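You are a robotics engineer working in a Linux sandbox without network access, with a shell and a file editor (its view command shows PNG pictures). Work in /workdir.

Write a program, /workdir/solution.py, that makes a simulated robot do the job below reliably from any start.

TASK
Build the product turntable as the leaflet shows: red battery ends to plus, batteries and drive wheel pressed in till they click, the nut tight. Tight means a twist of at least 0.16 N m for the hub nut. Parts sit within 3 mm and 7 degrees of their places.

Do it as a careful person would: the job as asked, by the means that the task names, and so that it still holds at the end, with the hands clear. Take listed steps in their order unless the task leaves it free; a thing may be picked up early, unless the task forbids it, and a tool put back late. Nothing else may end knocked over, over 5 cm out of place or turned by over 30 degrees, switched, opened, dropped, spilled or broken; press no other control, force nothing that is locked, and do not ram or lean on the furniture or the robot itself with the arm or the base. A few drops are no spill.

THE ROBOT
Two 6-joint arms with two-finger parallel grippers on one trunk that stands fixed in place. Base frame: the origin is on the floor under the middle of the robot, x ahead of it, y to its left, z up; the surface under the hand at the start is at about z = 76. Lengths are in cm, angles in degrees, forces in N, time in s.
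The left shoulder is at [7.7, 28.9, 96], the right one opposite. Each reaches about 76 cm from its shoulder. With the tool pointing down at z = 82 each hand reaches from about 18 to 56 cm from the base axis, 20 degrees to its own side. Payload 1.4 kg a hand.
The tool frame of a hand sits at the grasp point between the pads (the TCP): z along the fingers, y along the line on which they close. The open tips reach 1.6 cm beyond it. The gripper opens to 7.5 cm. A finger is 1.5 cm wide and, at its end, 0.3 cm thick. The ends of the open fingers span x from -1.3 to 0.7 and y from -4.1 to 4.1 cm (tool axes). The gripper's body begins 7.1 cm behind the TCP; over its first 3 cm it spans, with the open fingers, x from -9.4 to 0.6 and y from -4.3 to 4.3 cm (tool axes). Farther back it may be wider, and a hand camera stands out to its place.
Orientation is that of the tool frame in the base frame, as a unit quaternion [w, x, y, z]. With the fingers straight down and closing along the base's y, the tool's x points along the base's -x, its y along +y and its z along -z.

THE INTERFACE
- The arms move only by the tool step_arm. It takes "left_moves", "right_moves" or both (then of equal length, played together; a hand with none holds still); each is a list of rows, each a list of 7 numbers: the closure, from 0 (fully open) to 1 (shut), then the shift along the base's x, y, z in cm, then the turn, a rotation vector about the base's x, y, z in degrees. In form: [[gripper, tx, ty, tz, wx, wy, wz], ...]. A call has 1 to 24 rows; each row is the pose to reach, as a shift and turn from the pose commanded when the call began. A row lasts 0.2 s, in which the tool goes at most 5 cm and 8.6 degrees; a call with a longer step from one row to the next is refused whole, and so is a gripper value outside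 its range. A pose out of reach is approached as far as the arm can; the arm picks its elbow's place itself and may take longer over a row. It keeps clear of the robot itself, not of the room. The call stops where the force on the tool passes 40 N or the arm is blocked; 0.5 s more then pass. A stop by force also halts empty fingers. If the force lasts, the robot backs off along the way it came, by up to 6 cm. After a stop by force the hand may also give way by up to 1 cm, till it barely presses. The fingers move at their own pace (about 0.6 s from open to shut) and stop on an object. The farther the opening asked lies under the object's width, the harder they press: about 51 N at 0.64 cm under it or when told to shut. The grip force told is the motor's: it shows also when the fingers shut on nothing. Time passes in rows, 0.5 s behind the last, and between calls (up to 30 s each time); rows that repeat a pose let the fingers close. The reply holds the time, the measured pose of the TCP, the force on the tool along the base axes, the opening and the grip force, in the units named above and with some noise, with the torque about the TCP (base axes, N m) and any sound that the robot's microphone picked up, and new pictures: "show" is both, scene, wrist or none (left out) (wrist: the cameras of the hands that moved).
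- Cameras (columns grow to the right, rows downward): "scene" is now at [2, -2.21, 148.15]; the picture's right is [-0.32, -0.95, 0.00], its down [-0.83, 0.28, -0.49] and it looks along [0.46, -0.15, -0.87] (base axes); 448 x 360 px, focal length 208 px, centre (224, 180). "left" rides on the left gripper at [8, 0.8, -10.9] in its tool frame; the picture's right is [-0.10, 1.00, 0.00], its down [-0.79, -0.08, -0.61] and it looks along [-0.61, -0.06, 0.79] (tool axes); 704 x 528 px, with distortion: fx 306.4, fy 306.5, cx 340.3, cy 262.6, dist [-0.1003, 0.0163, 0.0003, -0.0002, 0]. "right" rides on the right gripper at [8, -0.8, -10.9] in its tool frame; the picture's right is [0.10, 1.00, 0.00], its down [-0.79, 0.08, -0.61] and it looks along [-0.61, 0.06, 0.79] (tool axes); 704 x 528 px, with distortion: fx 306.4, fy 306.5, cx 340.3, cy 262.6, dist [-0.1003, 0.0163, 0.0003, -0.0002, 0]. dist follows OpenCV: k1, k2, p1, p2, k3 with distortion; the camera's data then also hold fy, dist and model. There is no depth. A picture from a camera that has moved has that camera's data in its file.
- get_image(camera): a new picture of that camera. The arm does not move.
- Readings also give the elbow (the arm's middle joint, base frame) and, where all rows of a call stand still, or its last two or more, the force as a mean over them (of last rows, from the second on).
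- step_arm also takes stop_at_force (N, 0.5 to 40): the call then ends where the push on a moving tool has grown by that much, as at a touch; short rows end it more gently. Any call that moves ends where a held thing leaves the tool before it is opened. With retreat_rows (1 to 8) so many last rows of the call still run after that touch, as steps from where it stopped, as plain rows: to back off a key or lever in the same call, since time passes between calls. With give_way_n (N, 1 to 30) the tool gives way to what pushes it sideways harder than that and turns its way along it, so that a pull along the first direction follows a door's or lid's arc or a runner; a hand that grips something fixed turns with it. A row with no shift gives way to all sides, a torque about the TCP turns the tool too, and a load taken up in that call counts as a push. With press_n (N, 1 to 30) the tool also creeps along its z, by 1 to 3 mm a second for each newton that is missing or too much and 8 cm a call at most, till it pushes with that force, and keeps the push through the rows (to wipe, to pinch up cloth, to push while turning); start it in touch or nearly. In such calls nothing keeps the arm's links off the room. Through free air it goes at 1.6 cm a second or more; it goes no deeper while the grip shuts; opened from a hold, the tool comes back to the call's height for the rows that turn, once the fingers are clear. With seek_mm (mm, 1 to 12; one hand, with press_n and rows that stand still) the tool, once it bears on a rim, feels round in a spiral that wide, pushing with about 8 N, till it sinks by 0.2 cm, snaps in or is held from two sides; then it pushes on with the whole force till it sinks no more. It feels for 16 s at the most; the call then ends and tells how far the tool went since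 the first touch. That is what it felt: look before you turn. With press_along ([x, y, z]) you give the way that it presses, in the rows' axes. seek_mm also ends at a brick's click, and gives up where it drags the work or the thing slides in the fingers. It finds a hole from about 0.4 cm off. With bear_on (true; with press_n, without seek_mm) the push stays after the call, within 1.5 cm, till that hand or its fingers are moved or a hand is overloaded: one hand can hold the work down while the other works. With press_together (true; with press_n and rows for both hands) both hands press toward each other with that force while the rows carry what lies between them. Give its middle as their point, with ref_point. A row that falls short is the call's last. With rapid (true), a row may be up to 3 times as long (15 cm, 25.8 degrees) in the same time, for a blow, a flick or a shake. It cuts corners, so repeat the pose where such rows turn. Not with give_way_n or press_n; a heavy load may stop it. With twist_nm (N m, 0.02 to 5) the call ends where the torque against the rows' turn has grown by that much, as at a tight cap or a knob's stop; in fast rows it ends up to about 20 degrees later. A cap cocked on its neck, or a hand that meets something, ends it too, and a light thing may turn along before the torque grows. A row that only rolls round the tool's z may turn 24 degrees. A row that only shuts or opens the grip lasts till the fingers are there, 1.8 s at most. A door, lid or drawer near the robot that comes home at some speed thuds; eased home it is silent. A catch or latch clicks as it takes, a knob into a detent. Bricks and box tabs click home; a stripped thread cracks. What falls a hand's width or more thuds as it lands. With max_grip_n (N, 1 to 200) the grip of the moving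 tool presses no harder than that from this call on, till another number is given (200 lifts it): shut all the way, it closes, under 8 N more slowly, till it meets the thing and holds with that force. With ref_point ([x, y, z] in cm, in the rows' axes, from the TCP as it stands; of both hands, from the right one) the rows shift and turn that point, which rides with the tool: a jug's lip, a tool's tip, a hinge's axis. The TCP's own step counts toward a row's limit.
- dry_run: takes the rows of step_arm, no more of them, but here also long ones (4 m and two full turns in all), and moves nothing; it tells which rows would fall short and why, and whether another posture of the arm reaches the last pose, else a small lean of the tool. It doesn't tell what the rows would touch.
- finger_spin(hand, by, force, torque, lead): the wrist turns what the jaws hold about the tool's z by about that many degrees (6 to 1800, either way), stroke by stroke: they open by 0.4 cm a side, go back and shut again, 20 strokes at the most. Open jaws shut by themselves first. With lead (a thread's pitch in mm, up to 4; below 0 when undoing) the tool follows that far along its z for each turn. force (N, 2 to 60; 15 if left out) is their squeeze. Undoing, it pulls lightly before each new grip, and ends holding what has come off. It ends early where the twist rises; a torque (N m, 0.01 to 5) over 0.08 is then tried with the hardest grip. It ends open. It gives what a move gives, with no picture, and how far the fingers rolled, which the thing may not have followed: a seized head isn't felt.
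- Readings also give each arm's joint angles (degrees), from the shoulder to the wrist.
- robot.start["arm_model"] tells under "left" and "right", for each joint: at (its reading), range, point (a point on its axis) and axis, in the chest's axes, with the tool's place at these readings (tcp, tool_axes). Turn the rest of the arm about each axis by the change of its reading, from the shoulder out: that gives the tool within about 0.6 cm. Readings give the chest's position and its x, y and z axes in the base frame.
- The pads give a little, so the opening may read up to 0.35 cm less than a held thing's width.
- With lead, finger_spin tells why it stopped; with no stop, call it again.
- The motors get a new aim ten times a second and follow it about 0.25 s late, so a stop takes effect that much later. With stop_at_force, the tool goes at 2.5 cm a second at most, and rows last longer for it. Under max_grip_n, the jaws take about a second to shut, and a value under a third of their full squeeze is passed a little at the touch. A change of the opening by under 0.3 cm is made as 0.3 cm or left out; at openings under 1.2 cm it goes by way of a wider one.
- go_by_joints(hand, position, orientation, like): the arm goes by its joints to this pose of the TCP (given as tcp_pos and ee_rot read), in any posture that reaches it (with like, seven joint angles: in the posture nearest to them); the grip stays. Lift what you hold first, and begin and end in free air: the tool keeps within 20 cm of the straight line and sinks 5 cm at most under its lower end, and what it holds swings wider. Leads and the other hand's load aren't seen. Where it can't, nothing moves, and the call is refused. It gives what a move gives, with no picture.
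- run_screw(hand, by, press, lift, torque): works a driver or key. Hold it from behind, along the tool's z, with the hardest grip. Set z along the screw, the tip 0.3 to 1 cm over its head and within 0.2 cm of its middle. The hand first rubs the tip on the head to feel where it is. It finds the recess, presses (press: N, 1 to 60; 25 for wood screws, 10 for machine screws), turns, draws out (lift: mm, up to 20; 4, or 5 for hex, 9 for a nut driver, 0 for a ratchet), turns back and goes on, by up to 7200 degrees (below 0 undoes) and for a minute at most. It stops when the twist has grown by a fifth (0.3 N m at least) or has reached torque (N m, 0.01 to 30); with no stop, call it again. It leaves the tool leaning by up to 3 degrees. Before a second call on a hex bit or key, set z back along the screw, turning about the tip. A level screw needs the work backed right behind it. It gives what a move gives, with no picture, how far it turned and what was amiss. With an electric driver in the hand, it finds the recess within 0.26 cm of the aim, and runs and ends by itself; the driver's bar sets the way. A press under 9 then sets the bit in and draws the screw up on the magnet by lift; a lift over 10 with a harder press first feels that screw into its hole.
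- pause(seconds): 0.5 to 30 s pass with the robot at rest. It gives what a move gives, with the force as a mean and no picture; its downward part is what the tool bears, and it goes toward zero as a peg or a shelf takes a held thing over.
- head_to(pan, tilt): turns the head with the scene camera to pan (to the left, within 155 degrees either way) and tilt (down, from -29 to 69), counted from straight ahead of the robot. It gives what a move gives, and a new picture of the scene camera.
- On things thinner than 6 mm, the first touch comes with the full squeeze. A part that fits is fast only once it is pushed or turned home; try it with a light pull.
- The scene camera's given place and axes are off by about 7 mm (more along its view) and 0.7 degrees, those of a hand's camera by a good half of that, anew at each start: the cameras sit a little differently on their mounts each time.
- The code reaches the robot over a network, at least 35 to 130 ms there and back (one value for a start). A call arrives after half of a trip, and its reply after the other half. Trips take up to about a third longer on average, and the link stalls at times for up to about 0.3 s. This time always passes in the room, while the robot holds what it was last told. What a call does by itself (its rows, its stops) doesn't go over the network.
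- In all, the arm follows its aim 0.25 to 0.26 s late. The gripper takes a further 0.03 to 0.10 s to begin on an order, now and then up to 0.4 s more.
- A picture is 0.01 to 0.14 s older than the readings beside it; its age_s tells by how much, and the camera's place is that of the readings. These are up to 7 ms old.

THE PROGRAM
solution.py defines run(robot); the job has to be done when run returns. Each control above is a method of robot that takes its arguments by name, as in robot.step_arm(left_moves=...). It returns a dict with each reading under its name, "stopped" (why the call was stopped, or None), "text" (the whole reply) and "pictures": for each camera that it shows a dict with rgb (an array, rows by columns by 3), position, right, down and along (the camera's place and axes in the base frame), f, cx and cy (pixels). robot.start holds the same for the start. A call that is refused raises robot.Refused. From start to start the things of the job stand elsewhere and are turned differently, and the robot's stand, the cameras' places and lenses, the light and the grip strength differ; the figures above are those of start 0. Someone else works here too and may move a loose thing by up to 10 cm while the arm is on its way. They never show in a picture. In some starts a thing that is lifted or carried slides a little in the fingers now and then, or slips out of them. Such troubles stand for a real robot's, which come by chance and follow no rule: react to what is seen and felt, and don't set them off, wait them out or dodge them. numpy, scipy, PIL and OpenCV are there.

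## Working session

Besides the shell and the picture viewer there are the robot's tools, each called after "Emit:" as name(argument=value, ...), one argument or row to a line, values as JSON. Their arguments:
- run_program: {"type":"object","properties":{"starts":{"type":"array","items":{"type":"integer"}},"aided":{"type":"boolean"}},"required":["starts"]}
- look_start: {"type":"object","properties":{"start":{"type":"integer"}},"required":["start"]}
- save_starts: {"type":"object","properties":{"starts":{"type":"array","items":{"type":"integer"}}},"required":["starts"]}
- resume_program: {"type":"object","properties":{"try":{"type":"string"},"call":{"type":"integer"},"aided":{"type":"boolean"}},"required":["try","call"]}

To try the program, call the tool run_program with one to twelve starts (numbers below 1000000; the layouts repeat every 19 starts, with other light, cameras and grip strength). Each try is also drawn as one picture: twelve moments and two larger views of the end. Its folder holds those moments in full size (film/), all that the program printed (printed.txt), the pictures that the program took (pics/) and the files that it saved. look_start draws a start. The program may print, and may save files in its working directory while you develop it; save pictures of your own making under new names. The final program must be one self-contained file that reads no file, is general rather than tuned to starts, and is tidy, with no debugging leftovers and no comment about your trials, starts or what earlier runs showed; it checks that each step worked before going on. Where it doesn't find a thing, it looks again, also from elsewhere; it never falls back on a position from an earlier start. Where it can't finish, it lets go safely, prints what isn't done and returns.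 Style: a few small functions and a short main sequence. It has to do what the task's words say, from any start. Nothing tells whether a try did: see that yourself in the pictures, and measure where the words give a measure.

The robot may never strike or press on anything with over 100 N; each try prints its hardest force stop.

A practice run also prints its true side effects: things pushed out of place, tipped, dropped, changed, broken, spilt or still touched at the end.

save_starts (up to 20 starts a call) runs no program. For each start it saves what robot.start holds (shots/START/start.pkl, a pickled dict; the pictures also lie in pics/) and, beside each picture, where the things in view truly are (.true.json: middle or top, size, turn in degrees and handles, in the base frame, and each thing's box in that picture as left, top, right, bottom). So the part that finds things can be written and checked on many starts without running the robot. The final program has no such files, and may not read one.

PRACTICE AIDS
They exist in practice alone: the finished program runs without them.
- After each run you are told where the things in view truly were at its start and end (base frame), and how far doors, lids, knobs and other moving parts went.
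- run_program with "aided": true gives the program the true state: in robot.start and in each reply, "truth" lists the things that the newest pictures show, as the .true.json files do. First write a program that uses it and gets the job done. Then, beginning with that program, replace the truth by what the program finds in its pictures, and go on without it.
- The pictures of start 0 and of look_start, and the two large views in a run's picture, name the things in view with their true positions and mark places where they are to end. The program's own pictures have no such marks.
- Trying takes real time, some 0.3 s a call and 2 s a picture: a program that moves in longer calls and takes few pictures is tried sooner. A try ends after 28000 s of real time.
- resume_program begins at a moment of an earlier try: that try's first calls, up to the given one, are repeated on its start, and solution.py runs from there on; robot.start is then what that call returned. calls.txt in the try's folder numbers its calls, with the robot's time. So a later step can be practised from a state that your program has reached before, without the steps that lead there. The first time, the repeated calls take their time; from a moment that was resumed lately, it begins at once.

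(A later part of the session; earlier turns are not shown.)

Emit:
run_program(
  starts=[220,221,222,223,224,225,226,227,228,229,230,231],
)

```text
start 220: the program ran to its end; ended at 1256 s after 753 calls; force stops 0; side effects: none; picture: runs/056_start220/film.png
truly, at the start (base frame, cm): turntable base middle [35.3, 2.2, 80.7], turned -91.0 degrees; roller middle [23.1, 7.4, 77.8], turned -165.0 degrees; roller middle [31.0, 16.9, 78.6], turned -160.0 degrees; roller middle [30.5, 24.8, 77.8], turned -22.0 degrees; motor middle [20.0, 27.3, 77.2], turned -93.0 degrees; platter middle [41.4, -21.0, 78.2], turned 0.0 degrees; plinth middle [53.4, 7.0, 78.7], turned -50.0 degrees; battery middle [42.2, 27.4, 77.5], turned 134.0 degrees; battery middle [49.1, 23.0, 77.5], turned 173.0 degrees; drive wheel middle [36.2, 25.3, 77.3], turned -91.0 degrees; hub nut middle [53.1, 17.7, 76.9], turned 71.0 degrees; birch work board middle [37.3, -0.1, 76.4], turned -91.0 degrees; ribbed parts board middle [36.6, 17.2, 77.2], turned -91.0 degrees; demonstration ear block middle [51.5, 53.4, 78.1], turned -90.0 degrees
truly, at the end (base frame, cm): turntable base middle [35.5, 2.2, 80.7], turned -96.0 degrees; motor middle [34.9, -3.7, 79.2], turned 30.0 degrees; platter middle [35.5, 2.2, 81.7], turned 24.0 degrees; plinth middle [35.5, 2.1, 83.8], turned -63.0 degrees; table tripod middle [55.1, -52.8, 94.2], turned -90.0 degrees; mobile phone middle [50.3, -60.5, 108.4], turned -112.0 degrees; demonstration ear block middle [51.5, 53.4, 78.1], turned -90.0 degrees; pocket camera middle [55.0, -55.1, 109.4], turned -112.0 degrees; camera swivel arm middle [55.6, -53.5, 114.3], turned to -0.0 degrees (shut -90.0, open 90.0); camera head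 middle [55.3, -54.6, 114.6], turned to -0.0 degrees (shut -45.0, open 45.0); ribbed parts board middle [36.6, 17.2, 77.2], turned -91.0 degrees; camera cable middle [66.4, -48.1, 89.2]
truly, parts that move: camera swivel arm turns from -90 (shut) to 90 (open) degrees: -0 at the start, -0 to -0 on the way, -0 at the end; right mouse button slides from 0 (shut) to 1 (open) mm: -0 at the start, -0 to -0 on the way, -0 at the end; mouse wheel turns from 0 (shut) to 360 (open) degrees: -0 at the start, -0 to -0 on the way, -0 at the end; camera head turns from -45 (shut) to 45 (open) degrees: -0 at the start, -0 to -0 on the way, -0 at the end
The hub nut twists back with 0.39 N m more than it did running free, after 6.1 turns.
The turntable is built.

start 221: the program ran to its end; ended at 1103 s after 739 calls; force stops 0; side effects: none; picture: runs/056_start221/film.png
truly, at the start (base frame, cm): turntable base middle [34.4, -8.7, 80.7], turned -91.0 degrees; roller middle [23.1, 3.6, 77.8], turned 18.0 degrees; roller middle [36.1, 4.0, 78.5], turned -29.0 degrees; roller middle [28.8, 12.3, 77.7], turned 163.0 degrees; motor middle [22.6, -1.0, 78.4], turned -61.0 degrees; platter middle [40.6, -35.4, 78.2], turned -141.0 degrees; plinth middle [51.6, -12.2, 78.8], turned 117.0 degrees; battery middle [49.9, 9.1, 77.5], turned 2.0 degrees; battery middle [49.2, 1.8, 77.5], turned 98.0 degrees; drive wheel middle [39.2, 12.6, 77.3], turned 167.0 degrees; hub nut middle [22.5, 19.0, 76.7], turned 60.0 degrees; ribbed parts board middle [35.8, 6.3, 77.2], turned -91.0 degrees; birch work board middle [36.3, -11.0, 76.4], turned -91.0 degrees; demonstration ear block middle [51.5, 43.4, 78.1], turned -90.0 degrees; turntable leaflet middle [69.3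, -5.9, 89.3], turned -83.0 degrees
truly, at the end (base frame, cm): turntable base middle [34.3, -8.5, 80.7], turned -109.0 degrees; motor middle [32.5, -14.2, 79.2], turned -141.0 degrees; platter middle [34.3, -8.5, 81.7], turned 153.0 degrees; plinth middle [34.3, -8.5, 83.8], turned 111.0 degrees; hub nut middle [34.3, -8.5, 84.1], turned -161.0 degrees; demonstration ear block middle [51.5, 43.4, 78.1], turned -90.0 degrees; table tripod middle [55.1, -62.8, 94.2], turned -90.0 degrees; mobile phone middle [50.3, -70.5, 108.4], turned -112.0 degrees; birch work board middle [36.3, -11.0, 76.4], turned -91.0 degrees; camera cable middle [66.4, -58.1, 89.2]; ribbed parts board middle [35.8, 6.2, 77.2], turned -91.0 degrees
truly, parts that move: right mouse button slides from 0 (shut) to 1 (open) mm: -0 at the start, -0 to -0 on the way, -0 at the end; mouse wheel turns from 0 (shut) to 360 (open) degrees: -0 at the start, -0 to -0 on the way, -0 at the end; left mouse button slides from 0 (shut) to 1 (open) mm: -0 at the start, -0 to -0 on the way, -0 at the end
The hub nut twists back with 0.30 N m more than it did running free, after 6.1 turns.
The turntable is built.

start 222: the program ran to its end; ended at 1448 s after 886 calls; force stops 0; side effects: none; picture: runs/056_start222/film.png
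truly, at the start (base frame, cm): turntable base middle [45.5, -1.8, 80.7], turned -90.0 degrees; roller middle [35.3, 19.3, 77.8], turned -57.0 degrees; roller middle [47.1, 11.5, 78.5], turned 57.0 degrees; roller middle [46.9, 15.8, 78.5], turned -52.0 degrees; motor middle [39.3, 27.0, 77.2], turned 2.0 degrees; platter middle [38.7, -24.4, 78.2], turned 25.0 degrees; plinth middle [61.9, -1.2, 78.9], turned -126.0 degrees; battery middle [60.9, 9.9, 77.5], turned 81.0 degrees; drive wheel middle [44.1, 22.2, 77.3], turned -110.0 degrees; hub nut middle [53.2, 22.9, 77.5], turned -102.0 degrees; birch work board middle [47.5, -4.0, 76.4], turned -90.0 degrees; ribbed parts board middle [46.5, 13.2, 77.2], turned -90.0 degrees; demonstration ear block middle [61.5, 48.4, 78.1], turned -90.0 degrees
truly, at the end (base frame, cm): turntable base middle [45.3, -1.7, 80.7], turned -99.0 degrees; motor middle [44.4, -7.5, 79.2], turned -2.0 degrees; platter middle [45.3, -1.7, 81.7], turned -99.0 degrees; plinth middle [45.3, -1.6, 83.8], turned 37.0 degrees; hub nut middle [45.3, -1.7, 84.1], turned 6.0 degrees; mobile phone middle [60.3, -65.5, 108.4], turned -112.0 degrees; table tripod middle [65.1, -57.8, 94.2], turned -90.0 degrees; demonstration ear block middle [61.5, 48.4, 78.1], turned -90.0 degrees; ribbed parts board middle [46.5, 13.3, 77.2], turned -90.0 degrees; pocket camera middle [65.0, -60.1, 109.4], turned -112.0 degrees; camera swivel arm middle [65.6, -58.5, 114.3], turned to -0.0 degrees (shut -90.0, open 90.0); camera head middle [65.3, -59.6, 114.6], turned to -0.0 degrees (shut -45.0, open 45.0)
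truly, parts that move: right mouse button slides from 0 (shut) to 1 (open) mm: -0 at the start, -0 to -0 on the way, -0 at the end; mouse wheel turns from 0 (shut) to 360 (open) degrees: -0 at the start, -0 to -0 on the way, -0 at the end; camera swivel arm turns from -90 (shut) to 90 (open) degrees: -0 at the start, -0 to -0 on the way, -0 at the end; camera head turns from -45 (shut) to 45 (open) degrees: -0 at the start, -0 to -0 on the way, -0 at the end; left mouse button slides from 0 (shut) to 1 (open) mm: -0 at the start, -0 to -0 on the way, -0 at the end
Trying again: the battery is held askew.
The hub nut twists back with 0.24 N m more than it did running free, after 6.1 turns.
The turntable is built.

start 223: the program ran to its end; ended at 1047 s after 625 calls; force stops 0; side effects: none; picture: runs/056_start223/film.png
truly, at the start (base frame, cm): turntable base middle [40.2, -9.8, 80.7], turned -90.0 degrees; roller middle [28.5, -9.3, 77.8], turned -94.0 degrees; roller middle [38.2, 4.5, 78.6], turned 55.0 degrees; roller middle [43.8, 4.0, 78.4], turned -147.0 degrees; motor middle [28.5, -17.1, 78.4], turned 98.0 degrees; platter middle [54.8, -30.2, 78.2], turned 180.0 degrees; plinth middle [58.0, -14.7, 78.7], turned -43.0 degrees; battery middle [55.0, 3.1, 77.5], turned -178.0 degrees; battery middle [28.4, 5.8, 77.5], turned -72.0 degrees; drive wheel middle [40.7, 13.3, 77.3], turned -90.0 degrees; hub nut middle [56.0, -6.1, 77.5], turned -140.0 degrees; birch work board middle [42.2, -12.0, 76.4], turned -90.0 degrees; ribbed parts board middle [41.2, 5.2, 77.2], turned -90.0 degrees; demonstration ear block middle [56.5, 43.4, 78.1], turned -90.0 degrees
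truly, at the end (base frame, cm): turntable base middle [40.2, -9.7, 80.7], turned -92.0 degrees; roller middle [34.8, -12.3, 80.2], turned -154.0 degrees; roller middle [45.4, -12.8, 80.2], turned 150.0 degrees; roller middle [40.4, -3.8, 80.2], turned -92.0 degrees; motor middle [40.0, -15.7, 79.2], turned -9.0 degrees; platter middle [40.2, -9.7, 81.7], turned 99.0 degrees; plinth middle [40.2, -9.7, 83.8], turned -90.0 degrees; battery middle [37.6, -8.4, 78.8], turned -93.0 degrees; battery middle [43.0, -8.6, 78.8], turned -92.0 degrees; drive wheel middle [40.0, -15.7, 80.5], turned 66.0 degrees; hub nut middle [40.2, -9.7, 84.1], turned 170.0 degrees; demonstration ear block middle [56.5, 43.4, 78.1], turned -90.0 degrees; table tripod middle [60.1, -62.8, 94.2], turned -90.0 degrees; mobile phone middle [55.3, -70.5, 108.4], turned -112.0 degrees; birch work board middle [42.2, -12.0, 76.4], turned -90.0 degrees
truly, parts that move: camera swivel arm turns from -90 (shut) to 90 (open) degrees: -0 at the start, -0 to -0 on the way, -0 at the end; right mouse button slides from 0 (shut) to 1 (open) mm: -0 at the start, -0 to -0 on the way, -0 at the end; mouse wheel turns from 0 (shut) to 360 (open) degrees: -0 at the start, -0 to -0 on the way, -0 at the end; left mouse button slides from 0 (shut) to 1 (open) mm: -0 at the start, -0 to -0 on the way, -0 at the end
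The hub nut twists back with 0.28 N m more than it did running free, after 6.0 turns.
The turntable is built.

start 224: the program ran to its end; ended at 1066 s after 681 calls; force stops 0; side effects: none; picture: runs/056_start224/film.png
truly, at the start (base frame, cm): turntable base middle [35.5, -11.8, 80.7], turned -90.0 degrees; roller middle [27.1, 0.3, 78.6], turned 6.0 degrees; roller middle [31.7, 9.3, 77.7], turned 129.0 degrees; roller middle [37.0, 3.2, 78.4], turned -90.0 degrees; motor middle [25.8, 9.7, 78.4], turned -122.0 degrees; platter middle [27.6, -38.2, 78.1], turned 173.0 degrees; plinth middle [50.7, -16.7, 78.9], turned -179.0 degrees; battery middle [48.4, 5.5, 77.9], turned 160.0 degrees; battery middle [47.5, -7.7, 77.5], turned -64.0 degrees; drive wheel middle [31.9, 12.1, 77.3], turned -78.0 degrees; hub nut middle [46.9, 11.4, 77.5], turned -77.0 degrees; birch work board middle [37.5, -14.0, 76.4], turned -90.0 degrees; ribbed parts board middle [36.5, 3.2, 77.2], turned -90.0 degrees; turntable leaflet middle [66.2, -14.8, 89.3], turned -86.0 degrees; demonstration ear block middle [51.5, 38.4, 78.1], turned -90.0 degrees
truly, at the end (base frame, cm): turntable base middle [35.5, -11.8, 80.7], turned -91.0 degrees; motor middle [35.4, -17.7, 79.2], turned -166.0 degrees; platter middle [35.5, -11.8, 81.7], turned -77.0 degrees; plinth middle [35.4, -11.8, 83.8], turned -17.0 degrees; hub nut middle [35.5, -11.8, 84.1], turned -109.0 degrees; demonstration ear block middle [51.5, 38.4, 78.1], turned -90.0 degrees; table tripod middle [55.1, -67.8, 94.2], turned -90.0 degrees; birch work board middle [37.5, -14.0, 76.4], turned -90.0 degrees; mobile phone middle [50.3, -75.5, 108.4], turned -112.0 degrees
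truly, parts that move: right mouse button slides from 0 (shut) to 1 (open) mm: -0 at the start, -0 to -0 on the way, -0 at the end; mouse wheel turns from 0 (shut) to 360 (open) degrees: -0 at the start, -0 to -0 on the way, -0 at the end
The hub nut twists back with 0.27 N m more than it did running free, after 6.0 turns.
The turntable is built.

start 225: the program ran to its end; ended at 1191 s after 751 calls; force stops 0; side effects: none; picture: runs/056_start225/film.png
truly, at the start (base frame, cm): turntable base middle [34.5, 2.7, 80.7], turned -91.0 degrees; roller middle [48.4, 19.2, 77.8], turned -179.0 degrees; roller middle [29.5, 12.0, 77.7], turned -93.0 degrees; roller middle [36.1, 15.0, 78.5], turned 136.0 degrees; motor middle [50.9, 24.5, 78.4], turned -101.0 degrees; platter middle [39.5, -24.4, 78.2], turned 114.0 degrees; plinth middle [47.2, -2.4, 78.9], turned -179.0 degrees; battery middle [47.1, 4.4, 77.5], turned -163.0 degrees; battery middle [22.4, 28.2, 77.5], turned -170.0 degrees; drive wheel middle [35.4, 25.8, 77.3], turned -91.0 degrees; hub nut middle [42.7, 26.7, 77.5], turned -174.0 degrees; ribbed parts board middle [35.8, 17.7, 77.2], turned -91.0 degrees; birch work board middle [36.5, 0.4, 76.4], turned -91.0 degrees; demonstration ear block middle [51.5, 53.4, 78.1], turned -90.0 degrees; turntable leaflet middle [69.2, 16.1, 89.3], turned -79.0 degrees
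truly, at the end (base frame, cm): turntable base middle [34.7, 2.8, 80.7], turned -95.0 degrees; motor middle [34.2, -3.1, 79.2], turned -139.0 degrees; platter middle [34.7, 2.8, 81.7], turned -39.0 degrees; plinth middle [34.6, 2.8, 83.8], turned -74.0 degrees; hub nut middle [34.7, 2.8, 84.1], turned -26.0 degrees; table tripod middle [55.1, -52.8, 94.2], turned -90.0 degrees; mobile phone middle [50.3, -60.5, 108.4], turned -112.0 degrees; pocket camera middle [55.0, -55.1, 109.4], turned -112.0 degrees; camera swivel arm middle [55.6, -53.5, 114.3], turned to -0.0 degrees (shut -90.0, open 90.0); camera head middle [55.3, -54.6, 114.6], turned to -0.0 degrees (shut -45.0, open 45.0); demonstration ear block middle [51.5, 53.4, 78.1], turned -90.0 degrees; ribbed parts board middle [35.8, 17.7, 77.2], turned -91.0 degrees; camera cable middle [66.4, -48.1, 89.2]
truly, parts that move: camera swivel arm turns from -90 (shut) to 90 (open) degrees: -0 at the start, -0 to -0 on the way, -0 at the end; right mouse button slides from 0 (shut) to 1 (open) mm: -0 at the start, -0 to -0 on the way, -0 at the end; mouse wheel turns from 0 (shut) to 360 (open) degrees: -0 at the start, -0 to -0 on the way, -0 at the end; camera head turns from -45 (shut) to 45 (open) degrees: -0 at the start, -0 to -0 on the way, -0 at the end; left mouse button slides from 0 (shut) to 1 (open) mm: -0 at the start, -0 to -0 on the way, -0 at the end; ear plug case lid turns from 0 (shut) to 170 (open) degrees: 26 at the start, 26 to 26 on the way, 26 at the end
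The hub nut twists back with 0.32 N m more than it did running free, after 6.1 turns.
The turntable is built.

start 226: the program ran to its end; ended at 1244 s after 756 calls; force stops 0; side effects: none; picture: runs/056_start226/film.png
truly, at the start (base frame, cm): turntable base middle [50.5, -6.8, 80.7], turned -90.0 degrees; roller middle [39.7, 15.7, 77.8], turned -14.0 degrees; roller middle [56.2, 10.5, 78.6], turned 158.0 degrees; roller middle [47.0, 15.5, 77.8], turned -43.0 degrees; motor middle [44.0, 16.3, 78.4], turned -90.0 degrees; platter middle [45.7, -27.2, 78.2], turned 179.0 degrees; plinth middle [66.0, -12.4, 78.9], turned -47.0 degrees; battery middle [36.9, 6.5, 77.2], turned -173.0 degrees; battery middle [57.7, 19.8, 77.3], turned -73.0 degrees; drive wheel middle [48.2, 17.5, 77.3], turned 2.0 degrees; hub nut middle [38.3, 0.1, 77.5], turned 112.0 degrees; ribbed parts board middle [51.5, 8.2, 77.2], turned -90.0 degrees; birch work board middle [52.5, -9.0, 76.4], turned -90.0 degrees
truly, at the end (base frame, cm): turntable base middle [50.5, -6.8, 80.7], turned -90.0 degrees; roller middle [50.4, -0.9, 80.2], turned 90.0 degrees; roller middle [45.2, -9.7, 80.2], turned -152.0 degrees; motor middle [50.5, -12.8, 79.2], turned -10.0 degrees; platter middle [50.5, -6.8, 81.7], turned 22.0 degrees; plinth middle [50.5, -6.7, 83.8], turned 132.0 degrees; battery middle [53.2, -5.6, 78.8], turned -88.0 degrees; battery middle [47.8, -5.6, 78.8], turned -90.0 degrees; drive wheel middle [50.5, -12.8, 80.5], turned 176.0 degrees; hub nut middle [50.5, -6.8, 84.1], turned 163.0 degrees
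truly, parts that move: right mouse button slides from 0 (shut) to 1 (open) mm: -0 at the start, -0 to -0 on the way, -0 at the end; mouse wheel turns from 0 (shut) to 360 (open) degrees: -0 at the start, -0 to -0 on the way, -0 at the end; left mouse button slides from 0 (shut) to 1 (open) mm: -0 at the start, -0 to -0 on the way, -0 at the end
The hub nut twists back with 0.26 N m more than it did running free, after 6.2 turns.
The turntable is built.

start 227: the program ran to its end; ended at 1280 s after 545 calls; force stops 0; side effects: none; picture: runs/056_start227/film.png
truly, at the start (base frame, cm): turntable base middle [40.5, -11.8, 80.7], turned -90.0 degrees; roller middle [59.3, 2.2, 77.0], turned 91.0 degrees; roller middle [36.2, -3.1, 77.8], turned -171.0 degrees; roller middle [39.5, 8.6, 77.7], turned -178.0 degrees; motor middle [26.7, 13.0, 78.0], turned 123.0 degrees; platter middle [34.6, -35.1, 78.2], turned 35.0 degrees; plinth middle [52.8, -27.3, 78.9], turned -53.0 degrees; battery middle [33.1, 11.8, 77.5], turned 112.0 degrees; battery middle [54.9, -14.2, 77.5], turned -129.0 degrees; drive wheel middle [39.0, 12.1, 77.3], turned 1.0 degrees; hub nut middle [56.6, 14.8, 77.1], turned 105.0 degrees; birch work board middle [42.5, -14.0, 76.4], turned -90.0 degrees; demonstration ear block middle [56.5, 38.4, 78.1], turned -90.0 degrees; ribbed parts board middle [41.5, 3.2, 77.2], turned -90.0 degrees
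truly, at the end (base frame, cm): turntable base middle [40.5, -11.8, 80.7], turned -90.0 degrees; motor middle [40.5, -17.7, 79.2], turned 31.0 degrees; platter middle [40.5, -11.7, 81.7], turned -24.0 degrees; plinth middle [52.8, -27.3, 78.9], turned -53.0 degrees; hub nut middle [56.6, 14.9, 77.1], turned 106.0 degrees; demonstration ear block middle [56.5, 38.4, 78.1], turned -90.0 degrees; birch work board middle [42.5, -14.0, 76.4], turned -90.0 degrees; table tripod middle [60.1, -67.8, 94.2], turned -90.0 degrees; mobile phone middle [55.3, -75.5, 108.4], turned -112.0 degrees; pocket camera middle [60.0, -70.1, 109.4], turned -112.0 degrees; camera swivel arm middle [60.6, -68.5, 114.3], turned to -0.0 degrees (shut -90.0, open 90.0)
truly, parts that move: right mouse button slides from 0 (shut) to 1 (open) mm: -0 at the start, -0 to -0 on the way, -0 at the end; camera swivel arm turns from -90 (shut) to 90 (open) degrees: -0 at the start, -0 to -0 on the way, -0 at the end; mouse wheel turns from 0 (shut) to 360 (open) degrees: -0 at the start, -0 to -0 on the way, -0 at the end; left mouse button slides from 0 (shut) to 1 (open) mm: -0 at the start, -0 to -0 on the way, -0 at the end
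Trying again: the drive wheel isn't where it was.
Trying again: no arm can take the hub nut to its place.
Trying again: no arm can take the hub nut to its place.
Trying again: no arm can take the hub nut to its place.
Trying again: no arm can take the hub nut to its place.
Trying again: no arm can take the hub nut to its place.
Trying again: no arm can take the hub nut to its place.
Trying again: no arm can take the hub nut to its place.
Trying again: no arm can take the hub nut to its place.
Trying again: no arm can take the hub nut to its place.
Trying again: no arm can take the hub nut to its place.
Trying again: no arm can take the hub nut to its place.
Trying again: no arm can take the hub nut to its place.
Trying again: no arm can take the hub nut to its place.
Trying again: no arm can take the hub nut to its place.
Stopped: the hub nut could not be fitted. Not done: hub nut, plinth.

start 228: the program ran to its end; ended at 1154 s after 705 calls; force stops 0; side effects: none; picture: runs/056_start228/film.png
truly, at the start (base frame, cm): turntable base middle [41.5, -11.7, 80.7], turned -91.0 degrees; roller middle [29.9, 8.8, 77.8], turned -118.0 degrees; roller middle [36.4, 0.4, 78.4], turned -101.0 degrees; roller middle [43.0, 1.8, 78.5], turned 127.0 degrees; motor middle [44.8, 13.9, 78.4], turned -25.0 degrees; platter middle [37.9, -41.4, 78.2], turned 21.0 degrees; plinth middle [54.5, -5.6, 78.9], turned 80.0 degrees; battery middle [55.4, -23.7, 77.5], turned 148.0 degrees; battery middle [55.0, -13.6, 77.5], turned 97.0 degrees; drive wheel middle [40.2, 10.5, 77.3], turned 69.0 degrees; hub nut middle [51.3, 13.8, 77.5], turned -80.0 degrees; demonstration ear block middle [56.5, 38.4, 78.1], turned -90.0 degrees; table tripod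 middle [60.1, -67.8, 94.2], turned -90.0 degrees; mobile phone middle [55.3, -75.5, 108.4], turned -112.0 degrees; pocket camera middle [60.0, -70.1, 109.4], turned -112.0 degrees; camera swivel arm middle [60.6, -68.5, 114.3], turned to -0.0 degrees (shut -90.0, open 90.0)
truly, at the end (base frame, cm): turntable base middle [41.4, -11.6, 80.7], turned -93.0 degrees; motor middle [41.2, -17.6, 79.2], turned 155.0 degrees; platter middle [41.5, -11.6, 81.7], turned -80.0 degrees; plinth middle [41.4, -11.6, 83.8], turned 5.0 degrees; hub nut middle [41.4, -11.6, 84.1], turned 45.0 degrees; demonstration ear block middle [56.5, 38.4, 78.1], turned -90.0 degrees; table tripod middle [60.1, -67.8, 94.2], turned -90.0 degrees; birch work board middle [43.4, -14.0, 76.4], turned -91.0 degrees; mobile phone middle [55.3, -75.5, 108.4], turned -112.0 degrees
truly, parts that move: camera swivel arm turns from -90 (shut) to 90 (open) degrees: -0 at the start, -0 to -0 on the way, -0 at the end; right mouse button slides from 0 (shut) to 1 (open) mm: -0 at the start, -0 to -0 on the way, -0 at the end; ear plug case lid turns from 0 (shut) to 170 (open) degrees: 26 at the start, 26 to 26 on the way, 26 at the end; mouse wheel turns from 0 (shut) to 360 (open) degrees: -0 at the start, -0 to -0 on the way, -0 at the end
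The hub nut twists back with 0.39 N m more than it did running free, after 6.1 turns.
The turntable is built.

start 229: the program ran to its end; ended at 1106 s after 695 calls; force stops 0; side effects: none; picture: runs/056_start229/film.png
truly, at the start (base frame, cm): turntable base middle [30.7, -9.4, 80.7], turned 77.0 degrees; roller middle [54.2, -14.7, 76.9], turned -163.0 degrees; roller middle [35.2, 12.4, 77.8], turned 112.0 degrees; roller middle [36.7, 6.1, 78.4], turned 87.0 degrees; motor middle [47.7, 15.0, 78.4], turned 77.0 degrees; platter middle [34.3, -30.7, 78.2], turned -179.0 degrees; plinth middle [51.4, -21.6, 78.9], turned 88.0 degrees; battery middle [34.0, 18.8, 77.3], turned 107.0 degrees; battery middle [41.7, 5.0, 78.3], turned -70.0 degrees; drive wheel middle [39.9, 15.1, 77.3], turned 142.0 degrees; hub nut middle [47.6, -2.0, 77.5], turned 108.0 degrees; ribbed parts board middle [36.2, 7.1, 77.2], turned -90.0 degrees; birch work board middle [37.2, -10.2, 76.4], turned -90.0 degrees; turntable leaflet middle [70.4, 4.5, 89.3], turned -78.0 degrees; demonstration ear block middle [51.5, 43.4, 78.1], turned -90.0 degrees
truly, at the end (base frame, cm): turntable base middle [30.6, -9.3, 80.7], turned 76.0 degrees; roller middle [26.2, -5.3, 80.2], turned -42.0 degrees; roller middle [29.1, -15.1, 80.2], turned 76.0 degrees; motor middle [32.0, -3.5, 79.2], turned -116.0 degrees; platter middle [30.6, -9.3, 81.7], turned -113.0 degrees; plinth middle [30.6, -9.3, 83.8], turned 50.0 degrees; battery middle [27.7, -9.8, 78.8], turned 75.0 degrees; battery middle [33.0, -11.1, 78.7], turned 76.0 degrees; drive wheel middle [32.0, -3.5, 80.5], turned -143.0 degrees; hub nut middle [30.6, -9.3, 84.1], turned 60.0 degrees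; demonstration ear block middle [51.5, 43.4, 78.1], turned -90.0 degrees; table tripod middle [55.1, -62.8, 94.2], turned -90.0 degrees; mobile phone middle [50.3, -70.5, 108.4], turned -112.0 degrees; pocket camera middle [55.0, -65.1, 109.4], turned -112.0 degrees; camera swivel arm middle [55.6, -63.5, 114.3], turned to -0.0 degrees (shut -90.0, open 90.0); camera head middle [55.3, -64.6, 114.6], turned to -0.0 degrees (shut -45.0, open 45.0)
truly, parts that move: camera swivel arm turns from -90 (shut) to 90 (open) degrees: -0 at the start, -0 to -0 on the way, -0 at the end; right mouse button slides from 0 (shut) to 1 (open) mm: -0 at the start, -0 to -0 on the way, -0 at the end; camera head turns from -45 (shut) to 45 (open) degrees: -0 at the start, -0 to -0 on the way, -0 at the end; mouse wheel turns from 0 (shut) to 360 (open) degrees: -0 at the start, -0 to -0 on the way, -0 at the end
The hub nut twists back with 0.32 N m more than it did running free, after 6.1 turns.
The turntable is built.

start 230: the program ran to its end; ended at 1588 s after 912 calls; force stops 0; side effects: none; picture: runs/056_start230/film.png
truly, at the start (base frame, cm): turntable base middle [40.5, -4.4, 80.7], turned -90.0 degrees; roller middle [46.6, 17.3, 77.8], turned 163.0 degrees; roller middle [39.1, 7.6, 78.6], turned -1.0 degrees; roller middle [37.6, 11.2, 78.4], turned -88.0 degrees; motor middle [28.4, -4.0, 78.4], turned 11.0 degrees; platter middle [38.0, -29.4, 78.2], turned 12.0 degrees; plinth middle [58.7, -17.7, 78.6], turned 13.0 degrees; battery middle [51.6, 12.0, 78.3], turned 162.0 degrees; battery middle [56.0, -0.6, 77.5], turned -51.0 degrees; drive wheel middle [41.2, 18.7, 77.3], turned -90.0 degrees; hub nut middle [27.1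, 8.4, 77.1], turned -14.0 degrees; birch work board middle [42.5, -6.7, 76.4], turned -90.0 degrees; demonstration ear block middle [56.5, 48.4, 78.1], turned -90.0 degrees; ribbed parts board middle [41.7, 10.6, 77.2], turned -90.0 degrees
truly, at the end (base frame, cm): turntable base middle [37.6, -6.0, 80.7], turned -92.0 degrees; motor middle [37.5, -11.9, 79.2], turned 138.0 degrees; platter middle [37.6, -6.1, 81.7], turned 126.0 degrees; plinth middle [37.6, -6.1, 83.8], turned 10.0 degrees; hub nut middle [37.6, -6.0, 84.1], turned 39.0 degrees; table tripod middle [60.1, -57.8, 94.2], turned -90.0 degrees; mobile phone middle [55.3, -65.5, 108.4], turned -112.0 degrees; demonstration ear block middle [56.5, 48.4, 78.1], turned -90.0 degrees; pocket camera middle [60.0, -60.1, 109.4], turned -112.0 degrees; camera swivel arm middle [60.6, -58.5, 114.3], turned to -0.0 degrees (shut -90.0, open 90.0); camera head middle [60.3, -59.6, 114.6], turned to -0.0 degrees (shut -45.0, open 45.0); ribbed parts board middle [41.7, 10.6, 77.2], turned -90.0 degrees
truly, parts that move: camera swivel arm turns from -90 (shut) to 90 (open) degrees: -0 at the start, -0 to -0 on the way, -0 at the end; right mouse button slides from 0 (shut) to 1 (open) mm: -0 at the start, -0 to -0 on the way, -0 at the end; mouse wheel turns from 0 (shut) to 360 (open) degrees: -0 at the start, -0 to -0 on the way, -0 at the end; ear plug case lid turns from 0 (shut) to 170 (open) degrees: 26 at the start, 26 to 26 on the way, 26 at the end; left mouse button slides from 0 (shut) to 1 (open) mm: -0 at the start, -0 to -0 on the way, -0 at the end; camera head turns from -45 (shut) to 45 (open) degrees: -0 at the start, -0 to -0 on the way, -0 at the end
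Trying again: the battery is held askew.
Trying again: the right arm doesn't get to its aim.
The hub nut twists back with 0.36 N m more than it did running free, after 6.0 turns.
The turntable is built.

start 231: the program ran to its end; ended at 1298 s after 771 calls; force stops 0; side effects: none; picture: runs/056_start231/film.png
truly, at the start (base frame, cm): turntable base middle [41.8, -16.1, 80.7], turned -169.0 degrees; roller middle [59.0, -13.9, 77.8], turned -65.0 degrees; roller middle [50.7, 9.1, 77.7], turned 172.0 degrees; roller middle [42.3, -6.7, 77.8], turned -2.0 degrees; motor middle [29.7, -2.0, 77.2], turned 86.0 degrees; platter middle [43.1, -41.1, 78.2], turned -112.0 degrees; plinth middle [61.8, -27.4, 78.9], turned 143.0 degrees; battery middle [59.9, -6.0, 77.5], turned 150.0 degrees; battery middle [38.9, 13.1, 77.5], turned -168.0 degrees; drive wheel middle [46.0, 11.3, 77.3], turned -90.0 degrees; hub nut middle [58.2, 11.4, 77.5], turned 1.0 degrees; ribbed parts board middle [46.5, 3.2, 77.2], turned -90.0 degrees; birch work board middle [47.5, -14.0, 76.4], turned -90.0 degrees
truly, at the end (base frame, cm): turntable base middle [41.8, -16.1, 80.7], turned -169.0 degrees; motor middle [35.9, -17.2, 79.2], turned 160.0 degrees; platter middle [41.8, -16.1, 81.7], turned 166.0 degrees; plinth middle [41.9, -16.1, 83.8], turned 37.0 degrees; hub nut middle [41.8, -16.1, 84.1], turned 34.0 degrees; demonstration ear block middle [61.5, 38.4, 78.1], turned -90.0 degrees
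truly, parts that move: right mouse button slides from 0 (shut) to 1 (open) mm: -0 at the start, -0 to -0 on the way, -0 at the end; mouse wheel turns from 0 (shut) to 360 (open) degrees: -0 at the start, -0 to -0 on the way, -0 at the end; pen button slides from 0 (shut) to 5 (open) mm: -0 at the start, -0 to -0 on the way, -0 at the end; left mouse button slides from 0 (shut) to 1 (open) mm: -0 at the start, -0 to -0 on the way, -0 at the end
The hub nut twists back with 0.22 N m more than it did running free, after 6.1 turns.
The turntable is built.
```

```bash
cd /workdir && ls runs/056_start227 runs/056_start227/film | head -40; cmp solution.py old/final_056.py && echo same; tail -30 runs/056_start227/calls.txt; ls runs/056_start227/pics | tail -12; cat runs/056_start227/pics/$(ls runs/056_start227/pics | grep json | tail -1)
```

```text
runs/056_start227:
calls.txt
film
film.png
pics
printed.txt
solution.py

runs/056_start227/film:
00_0s.png
01_41s.png
02_102s.png
03_147s.png
04_211s.png
05_304s.png
06_376s.png
07_534s.png
08_750s.png
09_943s.png
10_1140s.png
11_1280s.png
same
516 1139.9 s step_arm
517 1140.0 s get_image
518 1159.3 s step_arm
519 1162.7 s step_arm
520 1162.8 s get_image
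521 1166.5 s step_arm
522 1171.7 s step_arm
523 1171.8 s get_image
524 1176.3 s step_arm
525 1176.4 s get_image
526 1197.2 s step_arm
527 1200.6 s step_arm
528 1200.7 s get_image
529 1204.4 s step_arm
530 1209.6 s step_arm
531 1209.7 s get_image
532 1213.6 s step_arm
533 1213.7 s get_image
534 1235.0 s step_arm
535 1238.3 s step_arm
536 1238.4 s get_image
537 1242.1 s step_arm
538 1247.2 s step_arm
539 1247.3 s get_image
540 1252.0 s step_arm
541 1252.0 s get_image
542 1272.5 s step_arm
543 1275.9 s step_arm
544 1276.0 s get_image
545 1279.6 s step_arm
584_left.json
584_left.png
586_left.json
586_left.png
589_right.json
589_right.png
592_left.json
592_left.png
594_left.json
594_left.png
598_right.json
598_right.png
{"position": [28.5, -16.94, 100.58], "right": [-0.5111, 0.8591, -0.0255], "down": [0.567, 0.3594, 0.7412], "along": [0.6459, 0.3644, -0.6708], "f": 306.4, "cx": 340.3, "cy": 262.6, "fy": 306.5, "dist": [-0.1003, 0.0163, 0.0003, -0.0002, 0], "model": "radial", "age_s": 0.026}
```

View /workdir/runs/056_start227/film.png

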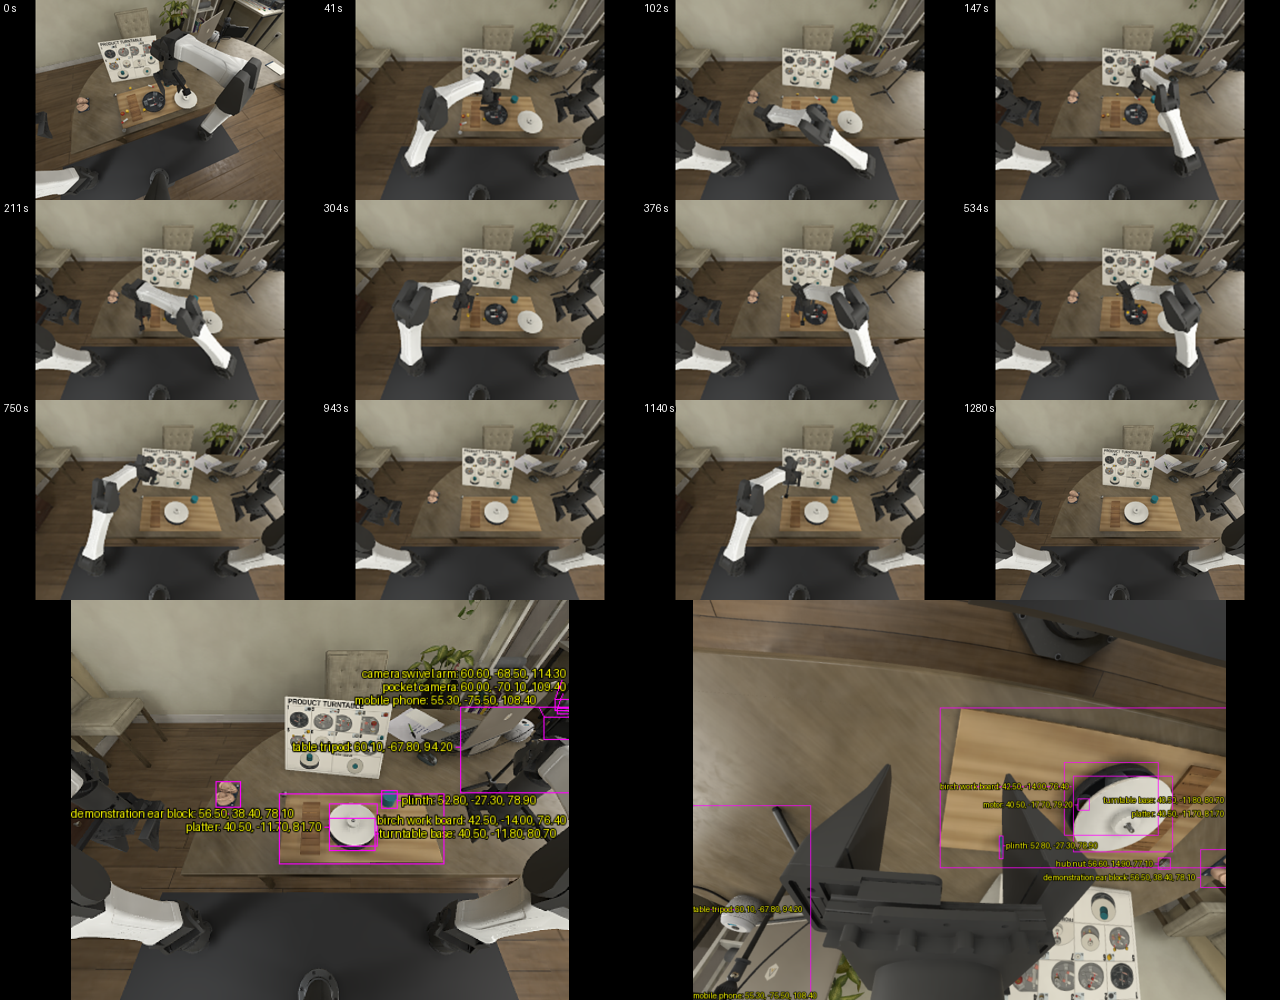

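```bash
cd /workdir && grep -H -E "plan hub nut" runs/0[345]*_start{18,37,56,75,94,113,132,151,170,189}/log.txt 2>/dev/null | cut -c1-220; grep -A12 "STATE 8" runs/052_start170/log.txt | cut -c1-220; ls runs/056_start227/pics | grep png | tail -48 | tr '\n' ' '; python3 - <<'E'
import cv2,glob,numpy as np
fs=sorted(glob.glob('/workdir/runs/056_start227/pics/*_left.png'))[-4:]
ims=[cv2.imread(f) for f in fs]
cv2.imwrite('/workdir/v/a.png',np.vstack([np.hstack(ims[:2]),np.hstack(ims[2:])]))
E
cat t75.py
```

```text
runs/036_start94/log.txt:[486] plan hub nut to 0 left grip 10 take 0.3 end 1.4 total 1.7 direct 1.7 [ 40.79 -12.89  84.79] [ 0.   -0.01  1.  ]
runs/037_start113/log.txt:[435] plan hub nut to 0 left grip 10 take 0.3 end 1.6 total 1.9 direct 1.9 [ 40.78 -13.23  84.88] [-0.   -0.01  1.  ]
runs/039_start132/log.txt:[406] plan hub nut to 0 left grip 10 take 0.4 end 1.7 total 2.1 direct 2.1 [ 40.88 -12.97  84.82] [ 0.   -0.01  1.  ]
runs/039_start132/log.txt:[429] plan hub nut to 0 left grip 10 take 3.0 end 1.6 total 4.6 direct 4.6 [ 40.94 -12.89  84.7 ] [ 0.01 -0.    1.  ]
runs/052_start170/log.txt:[352] plan hub nut to 0 left grip 10 take 0.1 end 1.9 total 2.0 direct 2.0 [ 40.74 -12.98  84.77] [ 0.01 -0.01  1.  ]
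[347] STATE 8 call 347 cpu 146 wall 1139
[350] inspect hub nut [(array([57.67, 13.29, 77.04]), array([0.09, 0.63, 0.77]), 0.76), (array([57.67, 13.3 , 77.05]), array([0.08, 0.63, 0.77]), 0.76)]
[352] inspect hub nut [(array([57.09, 13.08, 76.79]), array([-0.02,  0.02, -1.  ]), np.float64(0.34)), (array([58.72, 14.01, 76.26]), array([-0.04,  0.07, -1.  ]), 0.38), (array([58.2 , 12.88, 76.31]), array([-0.02,  0.0
[352] readings [(41, np.float64(9.3)), (140, np.float64(5.2)), (179, np.float64(4.7)), (1, np.float64(4.9))]
[352] fused [57.59 13.39 77.08] [0.13 0.64 0.76] 0.76 [([56.6, 14.9, 77.1], 106.0, 40)]
[352] plan hub nut to 0 left grip 10 take 0.1 end 1.9 total 2.0 direct 2.0 [ 40.74 -12.98  84.77] [ 0.01 -0.01  1.  ]
[355] see_part 0.88 [ 0.24  0.15 -0.01] 0.0
[356] settled 1 [-0.12  0.03 -0.07]
[357] see_part 0.9 [0.01 0.07 0.04] 0.0
[359] settled 2 [-0.07 -0.03 -0.05]
[361] settled 1 [ 0.01  0.02 -0.34]
[361] at part [ 0.07 -0.04  0.33 -0.08 -0.03  0.1 ] [-10.2   2.7   0.3]
[362] width 2.82 2.95
462_left.png 464_left.png 466_left.png 468_left.png 470_left.png 472_left.png 475_left.png 477_left.png 481_right.png 485_left.png 487_left.png 490_right.png 493_left.png 496_left.png 499_right.png 502_left.png 504_left.png 509_right.png 512_left.png 514_left.png 517_right.png 522_left.png 524_left.png 528_right.png 531_left.png 533_left.png 537_right.png 540_left.png 542_left.png 545_right.png 548_left.png 550_left.png 555_right.png 558_left.png 560_left.png 563_right.png 566_left.png 569_left.png 572_right.png 575_left.png 577_left.png 581_right.png 584_left.png 586_left.png 589_right.png 592_left.png 594_left.png 598_right.png from dv import *
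import glob,sys,time
S=source(); Z=S.Z; S.log=lambda *a:None
rng=np.random.default_rng(int(sys.argv[1])); runs={}
for d in sorted(glob.glob('runs/048_*')+glob.glob('runs/052_*')+glob.glob('runs/046_start131')): runs[int(d.split('start')[1])%19]=d
runs[17]='runs/046_start131'
for lay,d in sorted(runs.items()):
    if str(lay) not in sys.argv[2:]: continue
    out=[]; t0=time.time()
    for k,seat in enumerate(S.SEATS):
        cs=[]
        for rep in range(2):
            b=S.load_state(None,f'{d}/state_{k}.pkl')
            b.product.pose=S.moved(b.product.pose@S.turned(Z*rng.normal(0,3)),rng.normal(0,.6,3)*[1,1,0])
            part=S.easiest_part(b,seat.kind,0)
            if part.pose is None: continue
            part.pose=S.moved(part.pose,rng.normal(0,.2,3)*[1,1,0])
            got=[]; S.log=lambda *a:got.append(a)
            try: c=S.plan(b,part,seat,0); cs.append(got[-1][7].split()[5].split('.')[0]+('' if c.to_seat else 'r'))
            except S.Trouble: cs.append('INF')
        out.append(seat.kind.name[:4]+' '+','.join(cs))
    print(lay,d[5:],' | '.join(out),'%.0fs'%(time.time()-t0),flush=True)
```

View /workdir/v/a.png

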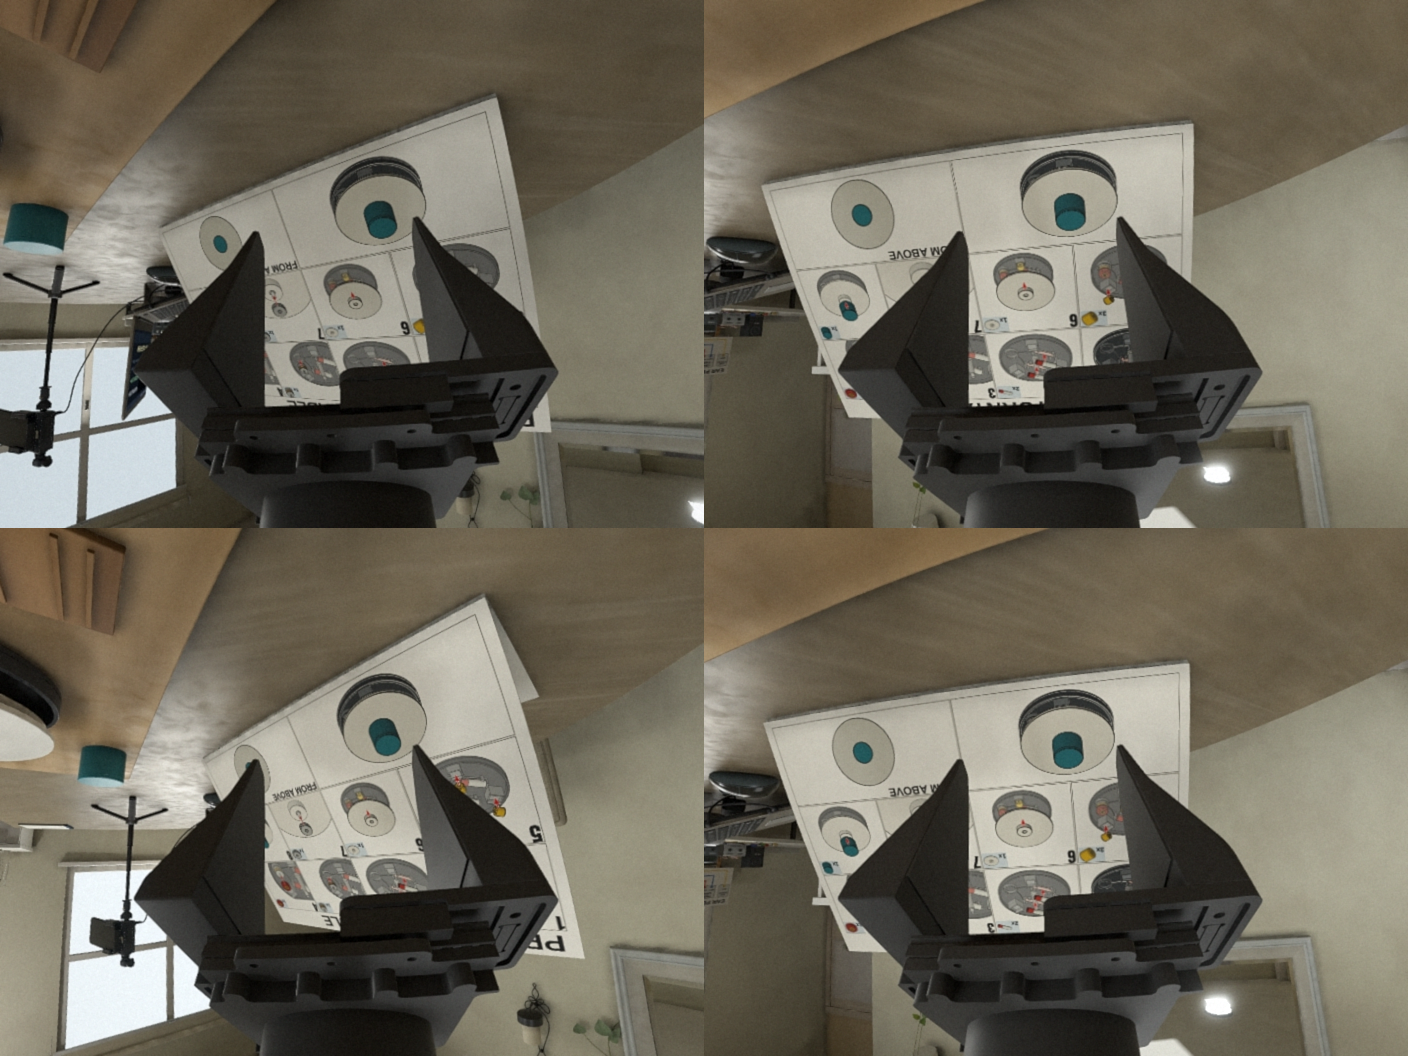

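Emit:
save_starts(
  starts=[227],
)

```text
shots/227: start.pkl, pics/000_scene.true.json, pics/000_right.true.json, pics/000_left.true.json
```

```bash
cd /workdir && cat rp.py | head -60; cat z3.py | head -40; ls runs/056_start227/pics | grep png | head -20 | tr '\n' ' '; head -32 runs/056_start227/calls.txt | tr '\n' ';'; grep -h "found hub nut" runs/05[23]_*/log.txt | cut -c1-80 | head -30
```

```text
"""Replay of a recorded run: from rp import *; S,robot=load('runs/010_start0')"""
import os,pickle,glob,sys,cv2,numpy as np,types
os.environ['REPLAY']='1'
class Refused(Exception): pass
class End(BaseException): pass
def records(d):
    out=[]
    with open(d+'/calls.pkl','rb') as f:
        while True:
            try: out.append(pickle.load(f))
            except EOFError: break
    files={c:sorted(glob.glob(f'{d}/pics/*_{c}.png'),key=lambda p:int(os.path.basename(p).split('_')[0])) for c in('scene','left','right')}
    for k,a,o in out[::-1]:
        for c,p in (o.get('pictures') or {}).items(): p['file']=files[c].pop() if files[c] else None
    return out
def with_rgb(o):
    o=dict(o)
    if o.get('pictures'): o['pictures']={c:dict(p,rgb=cv2.imread(p['file'])[...,::-1].copy()) for c,p in o['pictures'].items()}
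    return o
class Robot:
    Refused=Refused
    def __init__(s,d,stop=10**9): s.rec=records(d); s.start=with_rgb(s.rec[0][2]); s.i=0; s.stop=stop; s.warned=False
    def __getattr__(s,k):
        def f(**a):
            s.i+=1
            if s.i>=len(s.rec) or s.i>s.stop: raise End()
            n,b,o=s.rec[s.i]
            if n!=k: print('replay: call',s.i,'was',n,'now',k); raise End()
            if not s.warned and any(key.endswith('moves') and (np.shape(a[key])!=np.shape(b.get(key)) or abs(np.array(a[key])-b[key]).max()>.05) for key in a):
                print('replay: diverges at',s.i); s.warned=True
            if 'refused' in o: raise Refused(o['refused'])
            return with_rgb(o)
        return f
def module(path='solution.py'):
    S=types.ModuleType('S'); exec(compile(open(path).read(),path,'exec'),S.__dict__); return S
def source(extra=''):
    S=types.ModuleType('S')
    for f in sorted(glob.glob(os.environ.get('SRC','src')+'/*.py'))+['dev.py']: exec(compile(open(f).read(),f,'exec'),S.__dict__)
    return S
def rundir(x):
    return sorted(glob.glob(f'runs/{x}*'))[0] if not os.path.isdir(str(x)) else x
from dv import *
S=source(); d=rundir(sys.argv[1]); rec=records(d); b=S.load_state(None,d+'/state_0.pkl')
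for c in map(int,sys.argv[2:]):
    k,a,o=rec[c]; side=[x for x in a if x.endswith('moves')][0][:-6]; arm=b.arms[side=='right']; arm.note(o)
    T=arm.pose; print(c,side,'tcp',T[:3,3],'z',T[:3,2],'x',T[:3,0],'elbow',o[side+'_elbow'],'q',o[side+'_joint angles'],'F',o[side+'_ft_force'],len(a[side+'_moves']),np.array(a[side+'_moves'][-1]))
    P=S.apply(T,S.gripper_corners(arm.width)); print('   min x corner',P[P[:,0].argmin()],'min z',P[P[:,2].argmin()],'cam',(T@arm.mount)[:3,3],'wrist',S.apply(T,arm.chain.wrist_in_tool))
000_left.png 000_right.png 000_scene.png 002_scene.png 004_right.png 007_right.png 009_right.png 012_right.png 014_right.png 016_right.png 021_left.png 023_left.png 026_left.png 028_left.png 030_left.png 033_left.png 036_left.png 039_left.png 045_right.png 047_right.png 1 2.6 s step_arm;2 3.9 s head_to;3 7.7 s step_arm;4 7.8 s get_image;5 10.2 s step_arm;6 10.3 s get_image;7 14.0 s step_arm;8 14.0 s get_image;9 16.1 s step_arm;10 16.2 s get_image;11 17.8 s step_arm;12 17.9 s get_image;13 20.0 s step_arm;14 20.1 s get_image;15 29.2 s step_arm;16 34.6 s step_arm;17 34.6 s get_image;18 36.9 s step_arm;19 36.9 s get_image;20 40.6 s step_arm;21 40.6 s get_image;22 43.1 s step_arm;23 43.1 s get_image;24 45.0 s step_arm;25 45.1 s get_image;26 46.5 s step_arm;27 46.6 s get_image;28 79.7 s step_arm;29 79.8 s get_image;30 84.8 s step_arm;31 84.9 s get_image;32 91.0 s step_arm;[27] found hub nut 2.41 [22.5  19.16 77.07] [ 0.02 -0.    1.  ]
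[28] found hub nut 2.82 [53.31 23.34 77.33] [-0.02 -0.02  1.  ]
[27] found hub nut 2.87 [55.88 -5.58 77.42] [-0.05 -0.01  1.  ]
[28] found hub nut 3.53 [46.89 12.7  77.61] [-0.02 -0.02  1.  ]
[28] found hub nut 2.8 [42.62 26.31 77.36] [ 0.01 -0.08  1.  ]
[389] found hub nut 3.0 [35.01 24.07 77.37] [0.04 0.09 1.  ]
[27] found hub nut 2.94 [39.   -0.13 77.48] [-0.01 -0.05  1.  ]
[28] found hub nut 2.19 [57.16 13.2  77.1 ] [0.05 0.55 0.84]
[27] found hub nut 3.28 [47.22 -2.89 77.32] [0.05 0.02 1.  ]
[29] found hub nut 3.03 [57.34 14.25 77.61] [-0.02 -0.03  1.  ]
[28] found hub nut 2.51 [62.68 27.9  77.38] [-0.07  0.02  1.  ]
[27] found hub nut 3.14 [39.41  9.75 77.19] [-0.14  0.    0.99]
[27] found hub nut 3.04 [39.4   9.68 77.16] [-0.06 -0.01  1.  ]
[27] found hub nut 3.24 [50.9  15.31 77.43] [-0.02 -0.01  1.  ]
[27] found hub nut 3.01 [26.81  8.42 77.22] [-0.53 -0.09  0.84]
[28] found hub nut 3.17 [50.57 10.6  77.59] [ 0.04 -0.09  0.99]
[28] found hub nut 3.21 [57.88 25.8  77.4 ] [-0.03 -0.04  1.  ]
[459] found hub nut 3.13 [49.42 27.56 76.96] [-0.02 -0.06 -1.  ]
[685] found hub nut 1.36 [ 39.54 -14.34  77.73] [-0.02  0.04 -1.  ]
[28] found hub nut 3.23 [ 23.15 -10.44  77.71] [ 0.2  -0.37  0.91]
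[28] found hub nut 3.31 [60.88  7.87 77.57] [-0.02 -0.01  1.  ]
[28] found hub nut 3.13 [55.35  7.47 77.49] [-0.03 -0.07  1.  ]
[28] found hub nut 3.35 [52.58 18.41 77.  ] [ 0.12 -0.02  0.99]
[27] found hub nut 3.12 [38.92  0.07 77.48] [ 0.03 -0.04  1.  ]
[559] found hub nut 1.44 [41.43 15.52 77.58] [ 0.04 -0.03 -1.  ]
[593] found hub nut 1.79 [60.86 40.08 77.85] [-0.07 -0.05  1.  ]
[612] found hub nut 1.62 [52.04 -6.76 83.05] [ 0.01 -0.02  1.  ]
[625] found hub nut 0.6 [ 64.29 -10.59  78.88] [-0.62  0.08  0.78]
[654] found hub nut 1.93 [60.51 39.92 78.06] [-0.4   0.34  0.85]
[676] found hub nut 1.62 [52.22 -6.51 82.81] [ 0.08 -0.   -1.  ]
```

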